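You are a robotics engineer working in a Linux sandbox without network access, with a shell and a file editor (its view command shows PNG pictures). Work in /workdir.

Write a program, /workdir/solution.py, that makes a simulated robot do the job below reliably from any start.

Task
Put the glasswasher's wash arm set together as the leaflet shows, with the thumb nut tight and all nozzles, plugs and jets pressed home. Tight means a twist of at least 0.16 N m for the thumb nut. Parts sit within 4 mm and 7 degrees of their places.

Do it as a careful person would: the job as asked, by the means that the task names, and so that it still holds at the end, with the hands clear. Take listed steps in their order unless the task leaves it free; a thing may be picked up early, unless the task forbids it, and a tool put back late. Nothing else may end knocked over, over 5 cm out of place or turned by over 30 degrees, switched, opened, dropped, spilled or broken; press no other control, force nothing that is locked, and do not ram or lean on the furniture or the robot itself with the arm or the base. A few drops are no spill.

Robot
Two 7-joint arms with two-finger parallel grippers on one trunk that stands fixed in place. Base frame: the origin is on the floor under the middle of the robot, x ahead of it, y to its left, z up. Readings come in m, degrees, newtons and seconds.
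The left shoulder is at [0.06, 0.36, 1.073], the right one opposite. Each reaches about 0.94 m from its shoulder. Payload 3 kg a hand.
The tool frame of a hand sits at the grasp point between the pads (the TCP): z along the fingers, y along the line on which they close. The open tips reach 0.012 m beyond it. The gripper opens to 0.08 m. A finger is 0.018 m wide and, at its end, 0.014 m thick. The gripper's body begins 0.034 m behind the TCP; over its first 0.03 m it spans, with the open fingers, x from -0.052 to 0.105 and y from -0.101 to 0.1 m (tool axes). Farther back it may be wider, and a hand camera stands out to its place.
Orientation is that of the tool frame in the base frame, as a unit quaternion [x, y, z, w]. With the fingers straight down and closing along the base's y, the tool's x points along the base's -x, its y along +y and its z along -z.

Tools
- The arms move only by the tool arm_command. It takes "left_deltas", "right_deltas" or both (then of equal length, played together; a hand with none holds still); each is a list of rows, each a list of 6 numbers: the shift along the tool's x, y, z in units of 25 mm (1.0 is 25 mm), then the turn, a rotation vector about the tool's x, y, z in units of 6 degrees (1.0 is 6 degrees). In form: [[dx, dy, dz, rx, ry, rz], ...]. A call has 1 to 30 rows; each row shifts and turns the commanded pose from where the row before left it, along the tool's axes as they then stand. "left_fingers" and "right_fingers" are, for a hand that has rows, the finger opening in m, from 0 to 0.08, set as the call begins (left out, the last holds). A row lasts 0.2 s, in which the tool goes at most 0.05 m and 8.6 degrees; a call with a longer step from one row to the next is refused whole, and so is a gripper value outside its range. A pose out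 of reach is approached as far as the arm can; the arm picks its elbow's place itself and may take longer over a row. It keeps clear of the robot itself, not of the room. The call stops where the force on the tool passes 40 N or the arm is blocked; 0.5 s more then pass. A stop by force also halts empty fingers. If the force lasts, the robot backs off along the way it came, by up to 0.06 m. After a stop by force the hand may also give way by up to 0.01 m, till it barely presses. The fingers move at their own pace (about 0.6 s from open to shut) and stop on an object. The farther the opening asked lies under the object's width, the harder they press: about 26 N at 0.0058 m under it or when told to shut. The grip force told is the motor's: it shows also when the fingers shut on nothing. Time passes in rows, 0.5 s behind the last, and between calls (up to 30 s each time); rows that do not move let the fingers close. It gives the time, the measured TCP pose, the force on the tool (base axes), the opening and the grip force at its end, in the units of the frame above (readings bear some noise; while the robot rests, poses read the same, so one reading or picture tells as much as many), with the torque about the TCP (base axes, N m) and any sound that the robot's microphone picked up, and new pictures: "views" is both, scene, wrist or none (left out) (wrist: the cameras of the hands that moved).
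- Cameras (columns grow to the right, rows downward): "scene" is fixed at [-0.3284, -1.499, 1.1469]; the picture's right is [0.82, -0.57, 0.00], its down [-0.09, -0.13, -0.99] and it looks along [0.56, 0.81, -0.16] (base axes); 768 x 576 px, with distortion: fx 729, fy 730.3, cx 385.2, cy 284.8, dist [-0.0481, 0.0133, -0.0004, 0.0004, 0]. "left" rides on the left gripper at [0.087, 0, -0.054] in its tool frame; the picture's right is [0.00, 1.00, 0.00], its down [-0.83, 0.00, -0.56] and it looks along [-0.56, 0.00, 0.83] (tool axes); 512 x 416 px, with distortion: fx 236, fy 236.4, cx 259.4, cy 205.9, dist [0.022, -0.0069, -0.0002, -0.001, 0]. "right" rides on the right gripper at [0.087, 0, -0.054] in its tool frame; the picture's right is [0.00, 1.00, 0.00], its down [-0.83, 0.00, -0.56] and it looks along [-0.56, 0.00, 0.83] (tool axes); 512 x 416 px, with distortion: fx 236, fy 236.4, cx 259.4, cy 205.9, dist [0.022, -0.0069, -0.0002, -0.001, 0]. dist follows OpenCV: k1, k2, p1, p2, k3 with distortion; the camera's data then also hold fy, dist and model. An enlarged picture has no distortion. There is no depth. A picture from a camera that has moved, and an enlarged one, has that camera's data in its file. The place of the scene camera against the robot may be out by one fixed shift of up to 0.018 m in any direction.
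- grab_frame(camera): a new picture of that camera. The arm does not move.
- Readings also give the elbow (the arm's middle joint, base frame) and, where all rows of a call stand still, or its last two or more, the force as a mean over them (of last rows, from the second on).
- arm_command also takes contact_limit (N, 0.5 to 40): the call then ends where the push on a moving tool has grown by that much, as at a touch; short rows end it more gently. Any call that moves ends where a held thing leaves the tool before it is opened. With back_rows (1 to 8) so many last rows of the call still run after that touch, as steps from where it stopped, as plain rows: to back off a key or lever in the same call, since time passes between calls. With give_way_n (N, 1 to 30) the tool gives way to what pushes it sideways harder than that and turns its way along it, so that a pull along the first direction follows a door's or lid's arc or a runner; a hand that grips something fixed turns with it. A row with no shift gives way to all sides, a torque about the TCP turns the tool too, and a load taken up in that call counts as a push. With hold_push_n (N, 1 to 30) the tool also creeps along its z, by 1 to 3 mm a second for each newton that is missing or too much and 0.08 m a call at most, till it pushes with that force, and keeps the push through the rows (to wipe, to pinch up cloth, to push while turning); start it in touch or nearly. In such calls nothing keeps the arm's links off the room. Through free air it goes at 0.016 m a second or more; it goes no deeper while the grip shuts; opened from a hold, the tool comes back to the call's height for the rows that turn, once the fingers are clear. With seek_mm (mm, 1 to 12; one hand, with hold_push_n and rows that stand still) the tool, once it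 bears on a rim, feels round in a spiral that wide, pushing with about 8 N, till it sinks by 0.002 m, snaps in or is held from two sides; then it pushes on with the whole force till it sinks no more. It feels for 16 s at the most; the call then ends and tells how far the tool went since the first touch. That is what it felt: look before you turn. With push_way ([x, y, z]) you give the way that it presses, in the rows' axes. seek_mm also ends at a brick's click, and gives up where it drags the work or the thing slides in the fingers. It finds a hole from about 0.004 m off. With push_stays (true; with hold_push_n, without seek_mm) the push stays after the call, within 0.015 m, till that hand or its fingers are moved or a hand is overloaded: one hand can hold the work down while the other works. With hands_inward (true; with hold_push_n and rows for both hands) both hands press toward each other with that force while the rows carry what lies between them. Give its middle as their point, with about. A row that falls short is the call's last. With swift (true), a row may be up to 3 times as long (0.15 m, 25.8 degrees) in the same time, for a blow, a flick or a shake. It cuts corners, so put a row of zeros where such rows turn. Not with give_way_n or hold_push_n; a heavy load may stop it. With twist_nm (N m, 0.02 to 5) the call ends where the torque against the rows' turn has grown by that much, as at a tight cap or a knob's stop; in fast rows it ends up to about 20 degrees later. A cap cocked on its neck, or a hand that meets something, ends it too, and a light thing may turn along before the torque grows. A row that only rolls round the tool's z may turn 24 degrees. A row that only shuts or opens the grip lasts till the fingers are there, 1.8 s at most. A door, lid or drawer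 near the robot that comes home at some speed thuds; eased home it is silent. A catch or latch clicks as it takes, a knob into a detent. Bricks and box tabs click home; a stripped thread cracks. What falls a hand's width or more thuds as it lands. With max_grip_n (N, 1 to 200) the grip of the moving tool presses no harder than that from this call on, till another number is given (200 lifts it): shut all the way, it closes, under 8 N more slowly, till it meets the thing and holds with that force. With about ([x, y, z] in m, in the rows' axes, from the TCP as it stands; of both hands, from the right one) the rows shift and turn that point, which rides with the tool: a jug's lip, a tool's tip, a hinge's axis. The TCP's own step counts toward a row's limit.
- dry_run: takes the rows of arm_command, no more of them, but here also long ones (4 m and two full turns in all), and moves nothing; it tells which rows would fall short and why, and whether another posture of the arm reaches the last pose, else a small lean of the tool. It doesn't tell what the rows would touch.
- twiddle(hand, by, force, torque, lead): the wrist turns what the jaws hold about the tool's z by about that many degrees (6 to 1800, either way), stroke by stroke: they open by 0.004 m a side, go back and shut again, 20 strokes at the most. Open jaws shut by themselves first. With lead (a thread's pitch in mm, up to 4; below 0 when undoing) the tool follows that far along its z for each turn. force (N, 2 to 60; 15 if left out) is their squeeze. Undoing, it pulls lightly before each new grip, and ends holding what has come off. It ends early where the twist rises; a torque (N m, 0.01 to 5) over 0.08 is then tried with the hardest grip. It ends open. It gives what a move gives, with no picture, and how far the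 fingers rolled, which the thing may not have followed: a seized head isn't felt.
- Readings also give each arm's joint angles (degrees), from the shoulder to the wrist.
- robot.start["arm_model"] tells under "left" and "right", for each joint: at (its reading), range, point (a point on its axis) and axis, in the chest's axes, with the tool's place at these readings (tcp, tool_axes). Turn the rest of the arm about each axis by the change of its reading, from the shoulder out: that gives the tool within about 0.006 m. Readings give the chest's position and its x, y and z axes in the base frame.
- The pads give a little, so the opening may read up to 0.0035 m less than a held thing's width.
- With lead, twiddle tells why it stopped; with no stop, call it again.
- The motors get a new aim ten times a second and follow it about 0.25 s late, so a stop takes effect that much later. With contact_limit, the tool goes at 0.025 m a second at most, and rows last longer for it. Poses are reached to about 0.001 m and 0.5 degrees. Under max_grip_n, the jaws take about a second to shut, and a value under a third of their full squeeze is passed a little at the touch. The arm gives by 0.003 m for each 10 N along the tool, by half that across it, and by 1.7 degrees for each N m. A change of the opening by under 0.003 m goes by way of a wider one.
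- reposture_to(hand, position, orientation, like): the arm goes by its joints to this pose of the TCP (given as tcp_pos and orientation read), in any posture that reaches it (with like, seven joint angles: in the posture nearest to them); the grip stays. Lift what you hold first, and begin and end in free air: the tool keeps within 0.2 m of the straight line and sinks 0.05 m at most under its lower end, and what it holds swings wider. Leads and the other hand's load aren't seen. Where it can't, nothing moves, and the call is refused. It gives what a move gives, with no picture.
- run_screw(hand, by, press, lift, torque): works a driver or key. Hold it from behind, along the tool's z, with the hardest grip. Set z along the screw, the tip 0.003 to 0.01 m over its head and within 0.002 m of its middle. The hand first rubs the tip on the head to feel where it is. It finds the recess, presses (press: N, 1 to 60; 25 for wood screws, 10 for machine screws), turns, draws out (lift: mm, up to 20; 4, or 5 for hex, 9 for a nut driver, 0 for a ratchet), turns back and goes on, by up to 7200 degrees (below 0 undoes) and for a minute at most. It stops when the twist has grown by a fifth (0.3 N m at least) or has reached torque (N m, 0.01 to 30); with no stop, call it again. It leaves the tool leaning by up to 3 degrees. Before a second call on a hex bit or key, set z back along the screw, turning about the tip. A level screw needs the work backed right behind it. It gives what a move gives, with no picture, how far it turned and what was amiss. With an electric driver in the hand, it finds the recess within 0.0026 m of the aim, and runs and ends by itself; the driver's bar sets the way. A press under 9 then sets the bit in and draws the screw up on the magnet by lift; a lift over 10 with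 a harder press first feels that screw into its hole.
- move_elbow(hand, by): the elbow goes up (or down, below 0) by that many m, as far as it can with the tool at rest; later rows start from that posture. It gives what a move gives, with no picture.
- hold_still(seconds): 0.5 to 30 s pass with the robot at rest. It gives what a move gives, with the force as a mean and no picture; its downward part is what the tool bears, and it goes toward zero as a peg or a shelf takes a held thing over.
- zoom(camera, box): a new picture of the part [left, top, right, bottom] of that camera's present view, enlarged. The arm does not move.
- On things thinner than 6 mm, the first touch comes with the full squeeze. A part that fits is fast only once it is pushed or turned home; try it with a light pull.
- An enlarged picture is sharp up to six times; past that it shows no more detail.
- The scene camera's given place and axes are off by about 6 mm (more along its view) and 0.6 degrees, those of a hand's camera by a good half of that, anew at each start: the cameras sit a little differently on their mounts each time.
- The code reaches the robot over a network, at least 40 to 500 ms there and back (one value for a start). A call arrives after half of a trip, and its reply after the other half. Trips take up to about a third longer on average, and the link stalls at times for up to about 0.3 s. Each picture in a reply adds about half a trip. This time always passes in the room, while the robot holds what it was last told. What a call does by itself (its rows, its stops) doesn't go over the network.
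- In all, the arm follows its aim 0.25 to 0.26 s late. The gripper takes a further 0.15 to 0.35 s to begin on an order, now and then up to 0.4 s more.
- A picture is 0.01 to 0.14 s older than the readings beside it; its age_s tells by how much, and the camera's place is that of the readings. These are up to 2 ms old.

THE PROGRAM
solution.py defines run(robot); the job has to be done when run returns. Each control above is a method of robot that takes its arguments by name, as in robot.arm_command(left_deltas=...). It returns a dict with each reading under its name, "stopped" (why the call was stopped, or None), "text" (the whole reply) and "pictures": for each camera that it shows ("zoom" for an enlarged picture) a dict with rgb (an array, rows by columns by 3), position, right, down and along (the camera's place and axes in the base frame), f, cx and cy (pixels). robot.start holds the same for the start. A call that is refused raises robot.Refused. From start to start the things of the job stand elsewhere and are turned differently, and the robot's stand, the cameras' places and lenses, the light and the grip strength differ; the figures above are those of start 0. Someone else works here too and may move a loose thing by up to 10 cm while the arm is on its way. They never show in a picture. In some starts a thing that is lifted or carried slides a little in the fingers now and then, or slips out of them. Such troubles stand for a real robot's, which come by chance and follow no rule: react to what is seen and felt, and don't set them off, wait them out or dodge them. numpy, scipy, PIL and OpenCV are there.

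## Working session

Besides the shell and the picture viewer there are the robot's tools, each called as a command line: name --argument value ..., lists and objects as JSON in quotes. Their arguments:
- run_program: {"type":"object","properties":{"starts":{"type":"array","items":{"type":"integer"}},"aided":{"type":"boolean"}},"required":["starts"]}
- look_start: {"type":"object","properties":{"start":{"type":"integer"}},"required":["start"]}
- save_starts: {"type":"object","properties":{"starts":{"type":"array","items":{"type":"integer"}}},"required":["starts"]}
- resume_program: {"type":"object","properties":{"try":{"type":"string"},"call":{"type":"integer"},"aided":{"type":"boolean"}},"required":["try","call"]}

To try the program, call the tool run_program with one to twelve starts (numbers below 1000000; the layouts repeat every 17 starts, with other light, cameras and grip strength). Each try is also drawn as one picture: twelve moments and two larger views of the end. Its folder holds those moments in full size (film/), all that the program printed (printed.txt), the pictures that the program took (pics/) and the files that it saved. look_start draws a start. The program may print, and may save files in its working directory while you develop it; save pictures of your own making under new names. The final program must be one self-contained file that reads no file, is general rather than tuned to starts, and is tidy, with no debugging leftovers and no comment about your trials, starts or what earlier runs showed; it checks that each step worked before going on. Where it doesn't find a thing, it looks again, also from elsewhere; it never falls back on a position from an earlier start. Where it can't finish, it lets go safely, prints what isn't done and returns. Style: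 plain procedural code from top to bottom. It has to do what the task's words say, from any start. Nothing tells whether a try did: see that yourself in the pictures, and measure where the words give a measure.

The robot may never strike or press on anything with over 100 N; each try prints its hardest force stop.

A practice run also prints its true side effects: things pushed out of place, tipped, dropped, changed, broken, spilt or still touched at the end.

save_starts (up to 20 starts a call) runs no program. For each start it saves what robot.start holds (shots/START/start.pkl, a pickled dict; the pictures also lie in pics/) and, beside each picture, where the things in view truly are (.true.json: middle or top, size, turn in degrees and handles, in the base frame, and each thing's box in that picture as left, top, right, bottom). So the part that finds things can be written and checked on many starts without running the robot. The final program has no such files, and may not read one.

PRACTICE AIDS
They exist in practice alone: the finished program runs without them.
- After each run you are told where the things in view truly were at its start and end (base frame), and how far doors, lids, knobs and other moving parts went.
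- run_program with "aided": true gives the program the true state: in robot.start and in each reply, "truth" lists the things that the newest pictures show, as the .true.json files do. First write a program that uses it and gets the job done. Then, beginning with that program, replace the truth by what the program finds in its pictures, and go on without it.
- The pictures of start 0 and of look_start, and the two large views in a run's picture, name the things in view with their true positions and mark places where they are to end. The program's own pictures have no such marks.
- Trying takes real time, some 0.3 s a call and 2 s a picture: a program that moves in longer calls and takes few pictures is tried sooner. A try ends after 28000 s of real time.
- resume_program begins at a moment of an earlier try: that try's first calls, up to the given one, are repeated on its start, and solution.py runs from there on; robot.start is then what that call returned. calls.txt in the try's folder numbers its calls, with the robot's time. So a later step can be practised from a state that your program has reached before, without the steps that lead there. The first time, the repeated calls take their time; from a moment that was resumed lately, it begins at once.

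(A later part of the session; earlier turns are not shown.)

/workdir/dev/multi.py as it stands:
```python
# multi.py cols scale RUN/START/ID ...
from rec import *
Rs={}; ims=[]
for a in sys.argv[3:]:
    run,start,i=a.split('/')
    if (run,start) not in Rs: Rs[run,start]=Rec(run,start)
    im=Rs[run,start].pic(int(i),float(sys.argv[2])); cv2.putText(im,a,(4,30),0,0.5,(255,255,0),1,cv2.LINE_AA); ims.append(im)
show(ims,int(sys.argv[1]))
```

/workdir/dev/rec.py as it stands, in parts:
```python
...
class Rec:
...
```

```bash
cd /workdir && cat > dev/lv.sh <<'E'
#!/bin/bash
# lv.sh RUN START from to : compact log lines
sed -n "$3,$4p" /workdir/runs/$1_start$2/log.txt | sed -E 's/stops so far.*//; s/stopped in row ([0-9]+) \([a-z]+ hand\): the force on the tool changed.*/TOUCH\1/; s/stopped in row ([0-9]+) \([a-z]+ hand\): the force on the tool passed.*/FORCE\1/; s/ T\[[^]]*\]//; s/push_way=\([^)]*\)//; s/contact_limit/cl/; s/ t=[0-9.]+ //; s/, /,/g; s/-0\.0([],])/0\1/g' | ( [ -n "$5" ] && cat || sed -E 's/ q\[[^]]*\]//' ) | cut -c1-190
E
chmod +x dev/lv.sh; dev/lv.sh 018 62 246 264; echo; dev/lv.sh 018 62 825 858 q
```

```text
  > height_over_seat left ring P[457.8,64.9,812.1]z[0.0,0.0,1.0]y-120.0
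   fit height_over_seat ring v[44] s=0.87 d[0.0,-0.1,0.8] r[0.1,-0.4,0.0] 
  < height_over_seat 0.0008 0.2s
> add_part nut 1
 < best_spin ((0.4686,left,P[501.0,248.4,771.1]z[0.0,0.0,-1.0]y120.0),0) 0.0s
 > take left <nut [501.0,248.4,744.1]> P[501.0,248.4,771.1]z[0.0,0.0,-1.0]y120.0
  #165 n=11 fingers=0.042 | l p[502.0,247.6,827.1] F[-0.5,1.0,0.0] w42.0 g0.1 
  > examine <nut [501.0,248.4,744.1]> (v45)
   fit examine_turned nut v[45] s=0.57 d[1.7,0.3,0] r[0.0,0.0,0] 
   fit examine_turned nut v[45] s=0.56 d[0,0.1,-0.3] r[0.8,0.5,0.0] 
  < examine True 0.3s
  #167 n=2 | l p[503.9,246.6,802.4] F[0.2,0.1,0.1] w42.0 g0.1 
  #168 n=2 | l p[503.1,248.9,795.1] F[0.5,-0.2,-0.3] w42.0 g0.1 
  #169 n=5 cl=5 | l p[502.0,249.5,770.3] F[-0.3,-0.2,0.4] w42.0 g0.1 
  #170 n=1 fingers=0.0 | l p[502.0,249.1,770.4] F[0.2,0.5,0.6] w32.8 g21.4 
  fit take nut v[46] s=0.57 d[0.2,-0.4,0.3] r[0.3,0.7,0.0] 
  #172 n=4 | l p[501.7,248.9,804.9] F[0.2,0.7,0.0] w32.8 g20.6 
 < best_spin ((0.4684,<hub [457.8,64.9,740.1]>,P[457.8,64.9,821.1]z[0.0,0.0,1.0]y75.0),0) 0.0s
 > start_nut left <hub [457.8,64.9,740.1]> P[457.8,64.9,821.1]z[0.0,0.0,1.0]y75.0

   > press_in right
    #447 n=9 hold_push_n=12  | r p[412.9,38.8,826.2] F[-1.4,-0.7,10.9] w11.4 g21.3 q[54,24,-6,124,8,41,12] 
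    #448 n=9 hold_push_n=17  | r p[412.8,39.5,822.7] F[-3.6,-3.4,18.8] w11.6 g20.8 q[54,25,-6,124,8,40,12] 
    #449 n=9 hold_push_n=2  | r p[412.9,38.4,824.0] F[-0.3,0.9,4.3] w11.6 g21.1 q[54,25,-6,124,8,40,13] 
   < press_in False 0.0s
   > peg_over_hole right <rinse arm [458.0,65.1,798.1]> P[459.8,64.7,798.3]z[-0.042,-0.025,0.999]y29.6 [-0.058,0.0,0.014]
    fit look_with_load jet v[108] s=0.38 d[-0.2,0,-0.1] r[0.1,-0.1,0.0] 
    fit look_with_load jet v[108] s=0.84 d[-0.6,-0.3,4.8] r[1.7,-2.7,0] 
    fit peg_over_hole rinse arm v[108] s=0.91 d[-0.1,-0.2,0.1] r[-0.2,0.3,0.3] 
   < peg_over_hole (P[459.7,64.6,798.4]z[-0.036,-0.022,0.999]y29.9,[-0.0004,0.0001,-0.004]) 0.8s
  < went_in False 1.5s
  #451 n=3 cl=8 | r p[412.8,36.6,834.8] F[-0.4,0.3,1.1] w11.6 g21.1 q[54,23,-6,124,8,42,13] 
  #452 n=5 | r p[413.3,38.0,849.6] F[-0.3,-0.3,-0.1] w11.6 g20.4 q[55,20,-7,128,6,36,14] 
  fit look_with_load jet v[109] s=0.73 d[0.0,0.0,0] r[0.0,0,0.0] 
  fit look_with_load jet v[109] s=0.86 d[1.2,0.7,-0.1] r[1.6,-2.9,0.0] 
  fit follow_arm rinse arm v[109] s=0.88 d[1.5,-0.3,0.1] r[0.4,-0.2,1.0] 
  #454 n=2 | r p[413.1,37.5,845.0] F[0.1,-0.3,-0.1] w11.6 g21.5 q[54,21,-6,127,7,38,12] 
  #455 n=2 | r p[413.4,35.8,837.9] F[0.2,-0.2,1.0] w11.6 g20.6 q[54,22,-6,126,7,38,12] 
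  #456 n=2 | r p[412.9,36.5,833.4] F[-0.7,-0.1,-0.7] w11.6 g20.8 q[54,22,-6,126,7,38,12] 
  > peg_over_hole right <rinse arm [458.0,65.1,798.1]> P[459.4,64.8,798.2]z[-0.003,-0.006,1.0]y30.9 [-0.058,0.0,0.014]
   fit look_with_load jet v[110] s=0.76 d[0.0,0,0] r[0,0.0,0.0] 
   fit peg_over_hole rinse arm v[110] s=0.88 d[0.1,0,0.1] r[-0.1,0.2,0.1] 
  < peg_over_hole (P[459.5,64.7,798.2]z[0.001,-0.004,1.0]y31.0,[0.0011,-0.0002,0.0027]) 0.5s
  > dip_in right P[410.9,35.4,803.2]z[0,0,1.0]y-14.0 [-0.8563,-0.5165,0.0] 1
   #458 n=4 | r p[412.7,35.7,834.4] F[0.2,-0.5,0.1] w11.6 g20.9 q[57,20,-8,133,3,25,16] 
   #459 n=21 cl=3 | r p[412.7,37.3,831.0] F[-0.3,0.3,-0.8] w11.5 g21.0 q[57,21,-8,133,4,24,16] FORCE9
   #460 n=9 hold_push_n=4  | r p[412.3,36.9,821.9] F[-0.4,-0.9,2.4] w11.5 g21.0 q[57,22,-8,133,4,23,16]  
  > went_in right <rinse arm [458.0,65.1,798.1]> P[459.5,64.7,798.2]z[-0.046,-0.028,0.999]y31.0 [-0.058,0.0,0.014]
   > peg_over_hole right <rinse arm [458.0,65.1,798.1]> P[459.5,64.7,798.2]z[-0.046,-0.028,0.999]y31.0 [-0.058,0.0,0.014]
    fit look_with_load jet v[111] s=0.31 d[0.0,0.0,0.0] r[0,0.0,0] 
    fit look_with_load jet v[111] s=0.84 d[-1.2,-0.7,4.6] r[-1.5,2.2,0] 
    fit peg_over_hole rinse arm v[111] s=0.48 d[0.2,0.0,0.0] r[-0.2,0.1,2.0] 
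   < peg_over_hole (P[459.7,64.8,798.3]z[-0.043,-0.026,0.999]y33.0,[0.0025,0.0016,-0.0022]) 0.7s
  < went_in False 0.7s
```

```bash
cd /workdir && dev/lv.sh 018 62 790 824 q; dev/lv.sh 018 62 859 882; cd dev && python3 rec.py 018 62 44,105,107,108,110,111,112,113,114 3 0.8
```

```text
   fit look_with_load jet v[103] s=0.79 d[-0.4,-0.2,0.5] r[0.6,-0.8,0] 
   fit peg_over_hole rinse arm v[103] s=0.84 d[0.1,0.1,0.1] r[-0.1,0.2,0.3] 
  < peg_over_hole (P[459.6,65.0,798.2]z[0.002,-0.003,1.0]y30.5,[0.0001,0.0007,0.0038]) 0.7s
  > dip_in right P[409.6,35.5,803.2]z[0,0,1.0]y-14.5 [-0.8615,-0.5078,0.0] 1
   #432 n=4 | r p[409.4,36.5,838.6] F[0.4,-0.6,-0.2] w11.4 g21.0 q[61,19,-11,137,1,16,19] 
   #433 n=21 cl=3 | r p[409.1,36.3,833.4] F[-0.7,-0.7,1.5] w11.4 g21.2 q[60,20,-11,137,2,15,19] TOUCH15
   #434 n=9 hold_push_n=4  | r p[409.0,36.7,832.9] F[-0.4,-0.1,4.1] w11.4 g21.3 q[60,20,-10,137,2,15,19] 
  > went_in right <rinse arm [458.0,65.1,798.1]> P[459.6,65.0,798.2]z[-0.047,-0.027,0.999]y30.5 [-0.058,0.0,0.014]
   > peg_over_hole right <rinse arm [458.0,65.1,798.1]> P[459.6,65.0,798.2]z[-0.047,-0.027,0.999]y30.5 [-0.058,0.0,0.014]
    fit look_with_load jet v[104] s=0.81 d[0,0,0] r[0.0,0,0.0] 
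    fit look_with_load jet v[104] s=0.87 d[-0.9,-0.6,0.8] r[0.8,-1.2,0.0] 
    fit peg_over_hole rinse arm v[104] s=0.81 d[0,0.0,0.1] r[-0.1,0.3,-0.7] 
   < peg_over_hole (P[459.6,65.0,798.3]z[-0.042,-0.025,0.999]y29.8,[0.0037,0.0,-0.0004]) 0.6s
  < went_in False 0.6s
  #436 n=3 cl=8 | r p[409.7,37.2,842.3] F[0.4,0.1,-1.5] w11.4 g20.9 q[61,18,-11,137,1,16,19] 
  #437 n=4 | r p[411.5,36.2,853.3] F[-0.2,0.6,0.3] w11.4 g21.1 q[57,18,-8,131,5,31,15] 
  fit look_with_load jet v[105] s=0.85 d[0.0,0,0.0] r[0.0,0,0.0] 
  fit follow_arm rinse arm v[105] s=0.78 d[1.9,-0.2,0.1] r[0.3,-0.1,-0.1] 
  #439 n=2 | r p[411.5,36.3,849.9] F[1.0,0.0,0.3] w11.4 g20.6 q[57,18,-8,131,5,31,16] 
  #440 n=2 | r p[410.1,36.6,841.9] F[-0.5,0.3,0.1] w11.4 g21.6 q[57,19,-8,132,6,29,15] 
  #441 n=2 | r p[410.3,36.5,838.8] F[-0.2,0.6,-1.0] w11.4 g20.5 q[57,20,-8,132,6,29,15] 
  > peg_over_hole right <rinse arm [458.0,65.1,798.1]> P[459.9,64.9,798.2]z[-0.001,-0.006,1.0]y29.8 [-0.058,0.0,0.014]
   fit look_with_load jet v[106] s=0.83 d[0.0,0,0.0] r[0.0,0,0] 
   fit peg_over_hole rinse arm v[106] s=0.86 d[-0.1,-0.1,0.1] r[-0.2,0.4,0.1] 
  < peg_over_hole (P[459.8,64.8,798.2]z[0.006,-0.002,1.0]y29.8,[0.0002,-0.0003,0.003]) 0.5s
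  > dip_in right P[409.5,35.9,803.5]z[0,0,1.0]y-15.2 [-0.867,-0.4983,0.0] -1
   #443 n=5 | r p[412.2,37.3,837.7] F[0.1,-0.2,-0.1] w11.4 g21.1 q[54,23,-6,125,8,42,13] 
   #444 n=25 cl=3 | r p[412.8,37.9,831.4] F[0.4,0.4,0.2] w11.4 g20.7 q[54,24,-6,124,8,41,12] TOUCH15
   #445 n=9 hold_push_n=4  | r p[412.7,38.5,829.7] F[-1.7,-0.5,2.7] w11.4 g21.2 q[54,24,-6,124,8,41,12] 
  > went_in right <rinse arm [458.0,65.1,798.1]> P[459.8,64.8,798.2]z[-0.047,-0.027,0.999]y29.8 [-0.058,0.0,0.014]
   > peg_over_hole right <rinse arm [458.0,65.1,798.1]> P[459.8,64.8,798.2]z[-0.047,-0.027,0.999]y29.8 [-0.058,0.0,0.014]
    fit look_with_load jet v[107] s=0.75 d[0,0.0,0.0] r[0.0,0,0] 
    fit look_with_load jet v[107] s=0.83 d[-1.0,-0.5,1.6] r[1.2,-1.7,0] 
    fit peg_over_hole rinse arm v[107] s=0.78 d[0.1,-0.1,0.1] r[-0.1,0.3,-0.2] 
   < peg_over_hole (P[459.8,64.7,798.3]z[-0.042,-0.025,0.999]y29.6,[0.0,-0.0001,-0.0027]) 0.7s
  #462 n=3 cl=8 | r p[413.4,37.4,832.2] F[0.1,0.6,0.1] w11.5 g21.4  
  #463 n=4 | r p[414.4,37.0,844.9] F[0.3,-0.7,0.2] w11.5 g21.3  
  fit look_with_load jet v[112] s=0.84 d[0,-0.1,-0.1] r[0,0.0,0.0] 
  fit follow_arm rinse arm v[112] s=0.49 d[-0.3,-0.3,0.0] r[0.1,-0.1,0.8] 
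  #465 n=2 | r p[411.2,33.4,840.2] F[0.1,0.7,0.1] w11.5 g20.8  
  #466 n=2 | r p[410.9,34.6,833.0] F[-1.0,-0.8,0.2] w11.5 g20.6  
  #467 n=2 | r p[410.9,34.6,830.2] F[-0.2,-0.4,-0.5] w11.5 g21.2  
  > peg_over_hole right <rinse arm [458.0,65.1,798.1]> P[457.6,64.8,798.1]z[-0.002,-0.002,1.0]y33.8 [-0.058,0.0,0.014]
   fit look_with_load jet v[113] s=0.78 d[0,0,0.0] r[0,0.0,0] 
   fit peg_over_hole rinse arm v[113] s=0.48 d[0.1,-0.1,0] r[0.0,0,0.9] 
  < peg_over_hole (P[457.7,64.7,798.1]z[-0.002,-0.002,1.0]y34.7,[-0.0005,0.0011,0.0041]) 0.4s
  > dip_in right P[408.9,31.0,802.9]z[0,0,1.0]y-10.3 [-0.8228,-0.5683,0.0] -1
   #469 n=4 | r p[411.1,32.7,829.1] F[-0.2,-0.1,-0.4] w11.5 g21.3  
   #470 n=20 cl=3 | r p[411.3,31.4,820.7] F[-0.4,0.0,-0.4] w11.5 g20.6  
   #471 n=8 cl=3 | r p[410.7,31.8,809.3] F[0.1,-0.3,0.4] w11.5 g21.5  
   #472 n=9 hold_push_n=4  | r p[410.4,31.6,806.8] F[-1.5,-3.5,4.4] w11.5 g20.5  
  > went_in right <rinse arm [458.0,65.1,798.1]> P[457.7,64.7,798.1]z[-0.044,-0.031,0.999]y34.7 [-0.058,0.0,0.014]
   > peg_over_hole right <rinse arm [458.0,65.1,798.1]> P[457.7,64.7,798.1]z[-0.044,-0.031,0.999]y34.7 [-0.058,0.0,0.014]
    fit look_with_load jet v[114] s=0.78 d[0.0,0.0,0.0] r[0,0.0,0.0] 
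    fit peg_over_hole rinse arm v[114] s=0.38 d[-0.4,0.5,0.1] r[-0.2,0.2,-3.2] 
   < peg_over_hole (P[457.3,65.2,798.2]z[-0.043,-0.025,0.999]y31.5,[-0.0019,-0.0049,-0.0165]) 0.5s
  < went_in False 0.5s
  #474 n=3 cl=8 | r p[410.5,31.8,817.7] F[-0.5,-0.3,-0.2] w11.5 g20.9  
  #475 n=7 | r p[411.2,33.2,845.0] F[0.6,-0.2,-0.1] w11.5 g21.3  
```

View /workdir/pics/s.png

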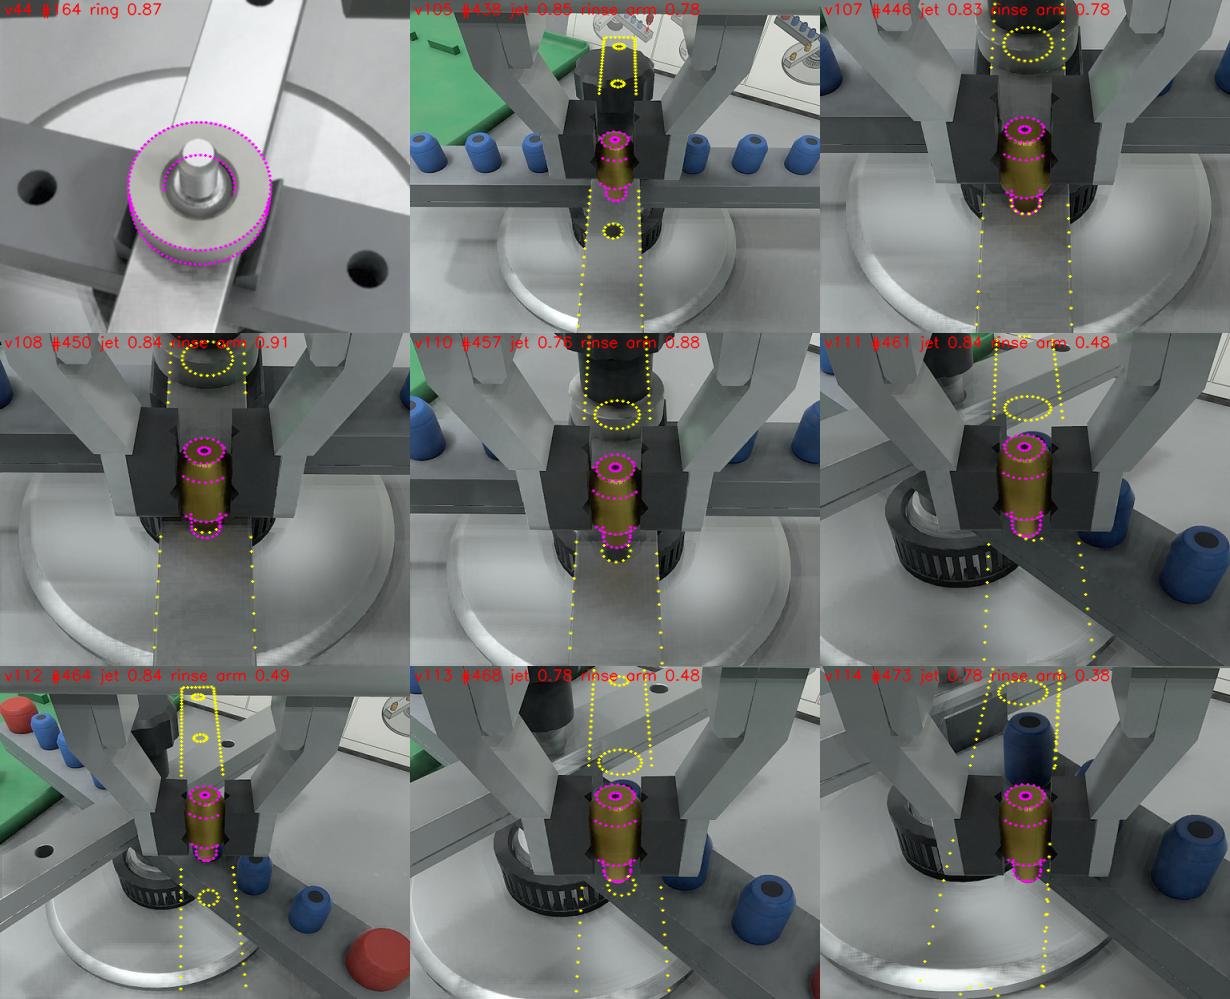

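```bash
cd /workdir/dev && cat mv.py; for s in 35 37 38 39 41 42 43 47 50; do echo == $s; python3 mv.py 017 $s 2>&1 | cut -c1-200 | head -8; done
```

```text
from rec import *
import glob,re
# mv.py RUN : level moves of things that no hand held
for d in sorted(glob.glob(f'/workdir/runs/{sys.argv[1]}_start*')):
    s=d.split('start')[-1]; R=Rec(sys.argv[1],s); known={}
    out=[]
    for i,v in R.views.items():
        if not v['truth']: continue
        cur={}
        for x in v['truth']:
            if 'centre' in x: cur.setdefault(x['name'],[]).append(np.array(x['centre']))
        for name,L in cur.items():
            K=known.setdefault(name,[])
            for c in L:
                if c[2]>0.76 and name!='spindle hub': continue
                if all(np.linalg.norm(c-k)>0.012 for k in K):
                    if i>8 or name=='spindle hub' and K:
                        near=min(K,key=lambda k:np.linalg.norm(k-c)) if K else None
                        out.append(f"{name}@#{v['n']} {c.tolist()} d={np.linalg.norm(near-c) if K else -1:.3f} tcp{np.round(v['view']['tool'][:3,3],2).tolist()}")
                    K.append(c)
    print(s,*out,sep='\n   ')
== 35
35
   flushing plug@#424 [0.557, -0.181, 0.755] d=0.149 tcp[0.55, -0.17, 0.81]
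   flushing plug@#440 [0.825, -0.353, 0.751] d=0.195 tcp[0.83, -0.34, 0.81]
   rinse jet@#609 [0.577, 0.351, 0.755] d=0.267 tcp[0.54, 0.35, 1.16]
37
   bearing ring@#135 [0.585, 0.383, 0.748] d=0.061 tcp[0.66, 0.27, 0.81]
   rinse arm@#135 [0.629, 0.263, 0.747] d=0.112 tcp[0.66, 0.27, 0.81]
38
== 37
35
   flushing plug@#424 [0.557, -0.181, 0.755] d=0.149 tcp[0.55, -0.17, 0.81]
   flushing plug@#440 [0.825, -0.353, 0.751] d=0.195 tcp[0.83, -0.34, 0.81]
   rinse jet@#609 [0.577, 0.351, 0.755] d=0.267 tcp[0.54, 0.35, 1.16]
37
   bearing ring@#135 [0.585, 0.383, 0.748] d=0.061 tcp[0.66, 0.27, 0.81]
   rinse arm@#135 [0.629, 0.263, 0.747] d=0.112 tcp[0.66, 0.27, 0.81]
38
== 38
35
   flushing plug@#424 [0.557, -0.181, 0.755] d=0.149 tcp[0.55, -0.17, 0.81]
   flushing plug@#440 [0.825, -0.353, 0.751] d=0.195 tcp[0.83, -0.34, 0.81]
   rinse jet@#609 [0.577, 0.351, 0.755] d=0.267 tcp[0.54, 0.35, 1.16]
37
   bearing ring@#135 [0.585, 0.383, 0.748] d=0.061 tcp[0.66, 0.27, 0.81]
   rinse arm@#135 [0.629, 0.263, 0.747] d=0.112 tcp[0.66, 0.27, 0.81]
38
== 39
35
   flushing plug@#424 [0.557, -0.181, 0.755] d=0.149 tcp[0.55, -0.17, 0.81]
   flushing plug@#440 [0.825, -0.353, 0.751] d=0.195 tcp[0.83, -0.34, 0.81]
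   rinse jet@#609 [0.577, 0.351, 0.755] d=0.267 tcp[0.54, 0.35, 1.16]
37
   bearing ring@#135 [0.585, 0.383, 0.748] d=0.061 tcp[0.66, 0.27, 0.81]
   rinse arm@#135 [0.629, 0.263, 0.747] d=0.112 tcp[0.66, 0.27, 0.81]
38
== 41
35
   flushing plug@#424 [0.557, -0.181, 0.755] d=0.149 tcp[0.55, -0.17, 0.81]
   flushing plug@#440 [0.825, -0.353, 0.751] d=0.195 tcp[0.83, -0.34, 0.81]
   rinse jet@#609 [0.577, 0.351, 0.755] d=0.267 tcp[0.54, 0.35, 1.16]
37
   bearing ring@#135 [0.585, 0.383, 0.748] d=0.061 tcp[0.66, 0.27, 0.81]
   rinse arm@#135 [0.629, 0.263, 0.747] d=0.112 tcp[0.66, 0.27, 0.81]
38
== 42
35
   flushing plug@#424 [0.557, -0.181, 0.755] d=0.149 tcp[0.55, -0.17, 0.81]
   flushing plug@#440 [0.825, -0.353, 0.751] d=0.195 tcp[0.83, -0.34, 0.81]
   rinse jet@#609 [0.577, 0.351, 0.755] d=0.267 tcp[0.54, 0.35, 1.16]
37
   bearing ring@#135 [0.585, 0.383, 0.748] d=0.061 tcp[0.66, 0.27, 0.81]
   rinse arm@#135 [0.629, 0.263, 0.747] d=0.112 tcp[0.66, 0.27, 0.81]
38
== 43
35
   flushing plug@#424 [0.557, -0.181, 0.755] d=0.149 tcp[0.55, -0.17, 0.81]
   flushing plug@#440 [0.825, -0.353, 0.751] d=0.195 tcp[0.83, -0.34, 0.81]
   rinse jet@#609 [0.577, 0.351, 0.755] d=0.267 tcp[0.54, 0.35, 1.16]
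37
   bearing ring@#135 [0.585, 0.383, 0.748] d=0.061 tcp[0.66, 0.27, 0.81]
   rinse arm@#135 [0.629, 0.263, 0.747] d=0.112 tcp[0.66, 0.27, 0.81]
38
== 47
35
   flushing plug@#424 [0.557, -0.181, 0.755] d=0.149 tcp[0.55, -0.17, 0.81]
   flushing plug@#440 [0.825, -0.353, 0.751] d=0.195 tcp[0.83, -0.34, 0.81]
   rinse jet@#609 [0.577, 0.351, 0.755] d=0.267 tcp[0.54, 0.35, 1.16]
37
   bearing ring@#135 [0.585, 0.383, 0.748] d=0.061 tcp[0.66, 0.27, 0.81]
   rinse arm@#135 [0.629, 0.263, 0.747] d=0.112 tcp[0.66, 0.27, 0.81]
38
== 50
35
   flushing plug@#424 [0.557, -0.181, 0.755] d=0.149 tcp[0.55, -0.17, 0.81]
   flushing plug@#440 [0.825, -0.353, 0.751] d=0.195 tcp[0.83, -0.34, 0.81]
   rinse jet@#609 [0.577, 0.351, 0.755] d=0.267 tcp[0.54, 0.35, 1.16]
37
   bearing ring@#135 [0.585, 0.383, 0.748] d=0.061 tcp[0.66, 0.27, 0.81]
   rinse arm@#135 [0.629, 0.263, 0.747] d=0.112 tcp[0.66, 0.27, 0.81]
38
```

```bash
cd /workdir && grep -n -m1 "passed its limit" runs/01[5678]_start*/log.txt | cut -c1-330; cat runs/018_start62/calls.txt | sed -n 455,462p | cut -c1-200; ls runs/018_start62 runs/018_start62/film
```

```text
runs/016_start21/log.txt:641:  #386 t=765.5  n=5 contact_limit=3 | l p[502.0, -95.1, 821.8] F[0.2, 0.5, 0.2] T[-0.01, 0.02, -0.03] w11.4 g26.9 q[65, 44, -4, 104, -79, 70, -35] stopped in row 5 (right hand): the force on the tool passed its limit at 40 N (the readings are from after the stop); the commanded pose is now the measur
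runs/016_start33/log.txt:708:  #432 t=797.3  n=15 contact_limit=3 | r p[596.1, -16.8, 866.3] F[0.3, 0.2, -0.6] T[0.02, -0.07, 0.02] w11.2 g36.8 q[-33, 58, 66, 125, -150, 49, 102] stopped in row 11 (right hand): the force on the tool passed its limit at 130 N (the readings are from after the stop); the commanded pose is now the m
runs/017_start37/log.txt:280:  #172 t=380.6  n=6 contact_limit=5 | l p[658.5, 259.4, 766.9] F[-0.8, -0.1, 1.0] T[0.0, 0.01, 0.01] w30.3 g0.1 q[29, 41, -19, 112, 26, 31, -14] stopped in row 5 (left hand): the force on the tool passed its limit at 40 N (the readings are from after the stop); the commanded pose is now the measured 
runs/018_start62/log.txt:850:   #459 t=1079.2  n=21 contact_limit=3 | r p[412.7, 37.3, 831.0] F[-0.3, 0.3, -0.8] T[-0.03, 0.05, 0.01] w11.5 g21.0 q[57, 21, -8, 133, 4, 24, 16] stopped in row 9 (right hand): the force on the tool passed its limit at 40 N (the readings are from after the stop); the commanded pose is now the measur
455 1072.5 s arm_command
456 1073.8 s arm_command
457 1074.2 s zoom
458 1076.6 s arm_command
459 1079.2 s arm_command
460 1081.9 s arm_command
461 1082.3 s zoom
462 1084.8 s arm_command
runs/018_start62:
calls.txt
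film
film.png
log.txt
pics
printed.txt
rec.pkl
solution.py

runs/018_start62/film:
00_0s.png
01_34s.png
02_102s.png
03_149s.png
04_214s.png
05_300s.png
06_380s.png
07_651s.png
08_898s.png
09_1109s.png
10_1297s.png
11_1497s.png
```

```bash
cd /workdir && dev/lv.sh 016 21 622 646 ; echo; dev/lv.sh 016 33 690 712
```

```text
  #377 n=9 hold_push_n=3  | l p[496.7,-95.3,816.5] F[0.7,-0.4,2.1] w11.2 g27.0 
  > peg_over_hole left <rinse arm [607.8,-44.2,798.3]> [0.108,0,0.014] 4
   fit look_with_load jet v[99] s=0.56 d[0,0.0,0.0] r[0.0,-0.1,0] err?
   fit look_with_load jet v[99] s=0.65 d[0.5,0.3,1.1] r[1.2,-2.6,0.1] err?
   fit follow_arm rinse arm v[99] s=0.95 d[0.7,0.1,0] r[1.3,-2.4,1.9] err[0.2,-1.2,-0.8]
  < peg_over_hole (P[608.4,-44.1,798.3]z[-0.042,-0.023,0.999]y-154.6,[0.0039,0.0,-0.0021],[0.0398,0.001,0.1068]) 0.4s
  TRIAL K jet 108 lean 62 view 1 ok 0 snap 0 stop 0 foot [3.9,0.0,-2.1] spun 3.5 low -8.5 tilt [-0.2,2.8]
  #379 n=5 cl=8 | l p[497.2,-95.3,828.2] F[-0.2,0.5,-1.3] w11.2 g26.9 
  #380 n=4 | l p[499.8,-91.3,838.9] F[0.1,-0.3,-0.1] w11.2 g26.8 
  fit look_with_load jet v[100] s=0.52 d[-0.1,0.0,0] r[0.0,-0.1,0] err?
  fit look_with_load jet v[100] s=0.66 d[1.7,0.8,-0.5] r[1.7,-4.3,-0.2] err?
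  fit follow_arm rinse arm v[100] s=0.99 d[0.2,-0.2,0.0] r[0.0,0.0,-0.2] err[1.0,-1.3,0.3]
  #382 n=2 | l p[500.7,-95.3,833.7] F[-0.5,-0.1,-1.4] w11.2 g26.9 
  #383 n=2 | l p[500.9,-94.6,828.9] F[0.9,0.5,-0.2] w11.2 g27.4 
  > peg_over_hole left <rinse arm [607.8,-44.2,798.3]> [0.108,0,0.014] 1.5
   fit look_with_load jet v[101] s=0.69 d[0.0,0,0.0] r[0.0,0,0] err?
   fit follow_arm rinse arm v[101] s=0.91 d[0.3,0.0,0] r[0,0.1,0.2] err[1.1,-1.2,0.3]
  < peg_over_hole (P[608.1,-44.2,798.3]z[0.001,0.0,1.0]y-154.6,[-0.0004,0.0013,0.0032],[0.0318,0.0039,0.1144]) 0.3s
  #385 n=2 | l p[501.8,-95.1,827.9] F[-0.5,0.5,-0.9] w11.2 g26.5 
  #386 n=5 cl=3 | l p[502.0,-95.1,821.8] F[0.2,0.5,0.2] w11.4 g26.9 FORCE5
  #387 n=5 hold_push_n=12 seek_mm=3  | l p[506.1,-92.5,764.3] F[-0.3,-0.4,-0.6] w11.4 g27.2 stopped in row 5 (left hand): it sank and bears again,or is held from two sides; the commanded pos
  #388 n=9 hold_push_n=3  | l p[506.4,-92.6,764.3] F[-0.8,1.0,2.4] w11.4 g26.2  
  > peg_over_hole left <rinse arm [607.8,-44.2,798.3]> [0.108,0,0.014] 4
   fit look_with_load jet v[102] s=0.37 d[-0.1,0,0] r[0.0,0,0.0] err?
   fit look_with_load jet v[102] s=0.63 d[-1.0,-0.3,3.3] r[-4.4,11.1,0] err?

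  #422 n=25 cl=3 | r p[585.3,-35.1,834.0] F[0.6,0.0,0.4] w10.8 g37.0 TOUCH10
  #423 n=9 hold_push_n=3  | r p[584.9,-34.4,831.3] F[0.9,0.4,1.7] w10.8 g36.9 
  > peg_over_hole right <rinse arm [643.0,0.6,798.2]> [-0.058,0.0,0.014] 4
   fit look_with_load jet v[113] s=0.50 d[0.1,-0.1,0] r[0,0,0.0] err?
   fit follow_arm rinse arm v[113] s=0.81 d[0.5,-1.1,0.4] r[1.1,-1.6,-0.8] err[0.2,0.3,0.6]
  < peg_over_hole (P[643.4,-0.6,798.6]z[-0.029,-0.019,0.999]y33.4,[-0.0009,0.0003,-0.0018],[-0.1059,0.0249,0.0058]) 0.4s
  TRIAL T jet 58 lean 45 view 13 ok 1 snap 0 stop 1 foot [0.9,-0.3,-1.8] spun -0.8 low -3.9 tilt [0.0,2.2]
  #425 n=5 cl=8 | r p[584.2,-34.6,842.4] F[0.5,0.1,-0.3] w10.8 g37.0 
  #426 n=3 | r p[583.2,-35.3,846.9] F[0.3,-0.5,-0.4] w10.8 g37.0 
  fit look_with_load jet v[114] s=0.75 d[0,0.0,0.0] r[0,0,0.0] err?
  fit follow_arm rinse arm v[114] s=0.71 d[-0.6,-0.9,0.3] r[0.2,0.0,0.5] err[-0.6,0.7,0.5]
  #428 n=2 | r p[581.8,-36.0,840.4] F[-1.0,0.1,-0.1] w10.8 g37.2 
  #429 n=2 | r p[582.0,-35.9,836.6] F[0.1,-0.1,-0.5] w10.8 g37.2 
  > peg_over_hole right <rinse arm [643.0,0.6,798.2]> [-0.058,0.0,0.014] 1.5
   fit look_with_load jet v[115] s=0.54 d[0.0,0.0,0] r[0,0,0.0] err?
   fit follow_arm rinse arm v[115] s=0.79 d[0.5,-0.3,0.1] r[-0.1,0.2,-0.1] err[0.5,1.3,0.3]
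  < peg_over_hole (P[643.5,0.3,798.3]z[0.003,0.002,1.0]y33.8,[-0.0015,0.0003,0.003],[-0.1058,0.0257,-0.0098]) 0.4s
  #431 n=2 | r p[583.7,-35.4,835.6] F[-0.7,0.5,-0.4] w10.8 g36.9 
  #432 n=15 cl=3 | r p[596.1,-16.8,866.3] F[0.3,0.2,-0.6] w11.2 g36.8 FORCE11
  #433 n=9 hold_push_n=3  | r p[596.7,-16.2,858.1] F[0.6,-0.1,-0.4] w11.2 g37.3  
  > peg_over_hole right <rinse arm [643.0,0.6,798.2]> [-0.058,0.0,0.014] 4
   fit look_with_load jet v[116] s=0.17 d[0.0,0.0,0] r[0,0,0.0] err?
   fit look_with_load jet v[116] s=0.78 d[-0.6,0.8,5.8] r[1.2,-2.7,0.3] err?
```

```bash
cd /workdir/dev && cat > a.py <<'E'
from rec import *
for s,ids in ((21,(99,100,101,102,103,104,105)),(33,(113,114,115,116,117,118,119))):
    R=Rec('016',str(s))
    for i in ids:
        v=R.views.get(i)
        if not v or not v['truth']: continue
        print(s,i,v['n'],[(x['name'][:9],x['centre'],x.get('turn')) for x in v['truth'] if x['name'] in('bearing ring','spindle hub','thumb nut','rinse arm','intake strainer')])
E
python3 a.py | cut -c1-400; python3 multi.py 4 0.6 016/21/100 016/21/101 016/21/102 016/21/103 016/33/114 016/33/115 016/33/116 016/33/117
```

```text
21 99 378 [('spindle h', [0.608, -0.043, 0.787], None), ('intake st', [0.608, -0.043, 0.762], None), ('bearing r', [0.608, -0.043, 0.778], None), ('bearing r', [0.607, -0.043, 0.817], None), ('rinse arm', [0.608, -0.043, 0.806], None), ('thumb nut', [0.608, -0.043, 0.835], None)]
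21 100 381 [('spindle h', [0.608, -0.043, 0.787], None), ('intake st', [0.608, -0.043, 0.762], None), ('bearing r', [0.608, -0.043, 0.778], None), ('bearing r', [0.608, -0.043, 0.816], None), ('rinse arm', [0.607, -0.043, 0.805], None), ('thumb nut', [0.608, -0.043, 0.835], None)]
21 101 384 [('spindle h', [0.608, -0.043, 0.787], None), ('intake st', [0.608, -0.043, 0.762], None), ('bearing r', [0.608, -0.043, 0.778], None), ('bearing r', [0.608, -0.043, 0.816], None), ('rinse arm', [0.607, -0.043, 0.805], None), ('thumb nut', [0.608, -0.043, 0.835], None)]
21 102 389 [('spindle h', [0.689, -0.546, 0.8], None), ('intake st', [0.69, -0.542, 0.776], None), ('bearing r', [0.689, -0.545, 0.791], None), ('bearing r', [0.689, -0.552, 0.829], None), ('rinse arm', [0.689, -0.55, 0.818], None), ('thumb nut', [0.689, -0.556, 0.847], None)]
21 103 401 [('spindle h', [0.689, -0.546, 0.8], None), ('intake st', [0.69, -0.542, 0.776], None), ('bearing r', [0.689, -0.545, 0.791], None), ('bearing r', [0.689, -0.552, 0.829], None), ('rinse arm', [0.689, -0.55, 0.818], None), ('thumb nut', [0.689, -0.556, 0.847], None)]
21 104 406 [('spindle h', [0.689, -0.546, 0.8], None), ('intake st', [0.69, -0.542, 0.776], None), ('bearing r', [0.689, -0.545, 0.791], None), ('bearing r', [0.689, -0.552, 0.829], None), ('rinse arm', [0.689, -0.55, 0.818], None), ('thumb nut', [0.689, -0.556, 0.847], None)]
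21 105 411 [('spindle h', [0.689, -0.546, 0.8], None), ('intake st', [0.69, -0.542, 0.776], None), ('bearing r', [0.689, -0.545, 0.791], None), ('bearing r', [0.689, -0.552, 0.829], None), ('rinse arm', [0.689, -0.55, 0.818], None), ('thumb nut', [0.689, -0.556, 0.847], None)]
33 113 424 [('spindle h', [0.643, -0.001, 0.787], None), ('intake st', [0.643, -0.002, 0.762], None), ('bearing r', [0.643, -0.001, 0.778], None), ('bearing r', [0.643, -0.001, 0.816], None), ('rinse arm', [0.643, -0.001, 0.805], None), ('thumb nut', [0.643, -0.001, 0.835], None)]
33 114 427 [('spindle h', [0.643, -0.001, 0.787], None), ('intake st', [0.643, -0.002, 0.762], None), ('bearing r', [0.643, -0.001, 0.778], None), ('bearing r', [0.643, -0.001, 0.816], None), ('rinse arm', [0.643, -0.001, 0.805], None), ('thumb nut', [0.643, -0.001, 0.835], None)]
33 115 430 [('spindle h', [0.643, -0.001, 0.787], None), ('intake st', [0.643, -0.002, 0.762], None), ('bearing r', [0.643, -0.001, 0.778], None), ('bearing r', [0.643, -0.001, 0.816], None), ('rinse arm', [0.643, -0.001, 0.805], None), ('thumb nut', [0.643, -0.001, 0.835], None)]
33 116 434 [('spindle h', [0.723, 0.053, 0.787], None), ('intake st', [0.723, 0.053, 0.762], None), ('bearing r', [0.723, 0.053, 0.778], None), ('bearing r', [0.723, 0.053, 0.816], None), ('rinse arm', [0.723, 0.053, 0.805], None), ('thumb nut', [0.723, 0.053, 0.835], None)]
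33 117 437 [('spindle h', [0.723, 0.053, 0.787], None), ('intake st', [0.723, 0.053, 0.762], None), ('bearing r', [0.723, 0.053, 0.778], None), ('bearing r', [0.723, 0.053, 0.816], None), ('rinse arm', [0.723, 0.053, 0.805], None), ('thumb nut', [0.723, 0.053, 0.835], None)]
33 118 440 [('spindle h', [0.723, 0.053, 0.787], None), ('intake st', [0.723, 0.053, 0.762], None), ('bearing r', [0.723, 0.053, 0.778], None), ('bearing r', [0.723, 0.053, 0.816], None), ('rinse arm', [0.723, 0.053, 0.805], None), ('thumb nut', [0.723, 0.053, 0.835], None)]
33 119 446 [('spindle h', [0.723, 0.053, 0.787], None), ('intake st', [0.723, 0.053, 0.762], None), ('bearing r', [0.723, 0.053, 0.778], None), ('bearing r', [0.723, 0.053, 0.816], None), ('rinse arm', [0.723, 0.053, 0.805], None), ('thumb nut', [0.723, 0.053, 0.835], None)]
```

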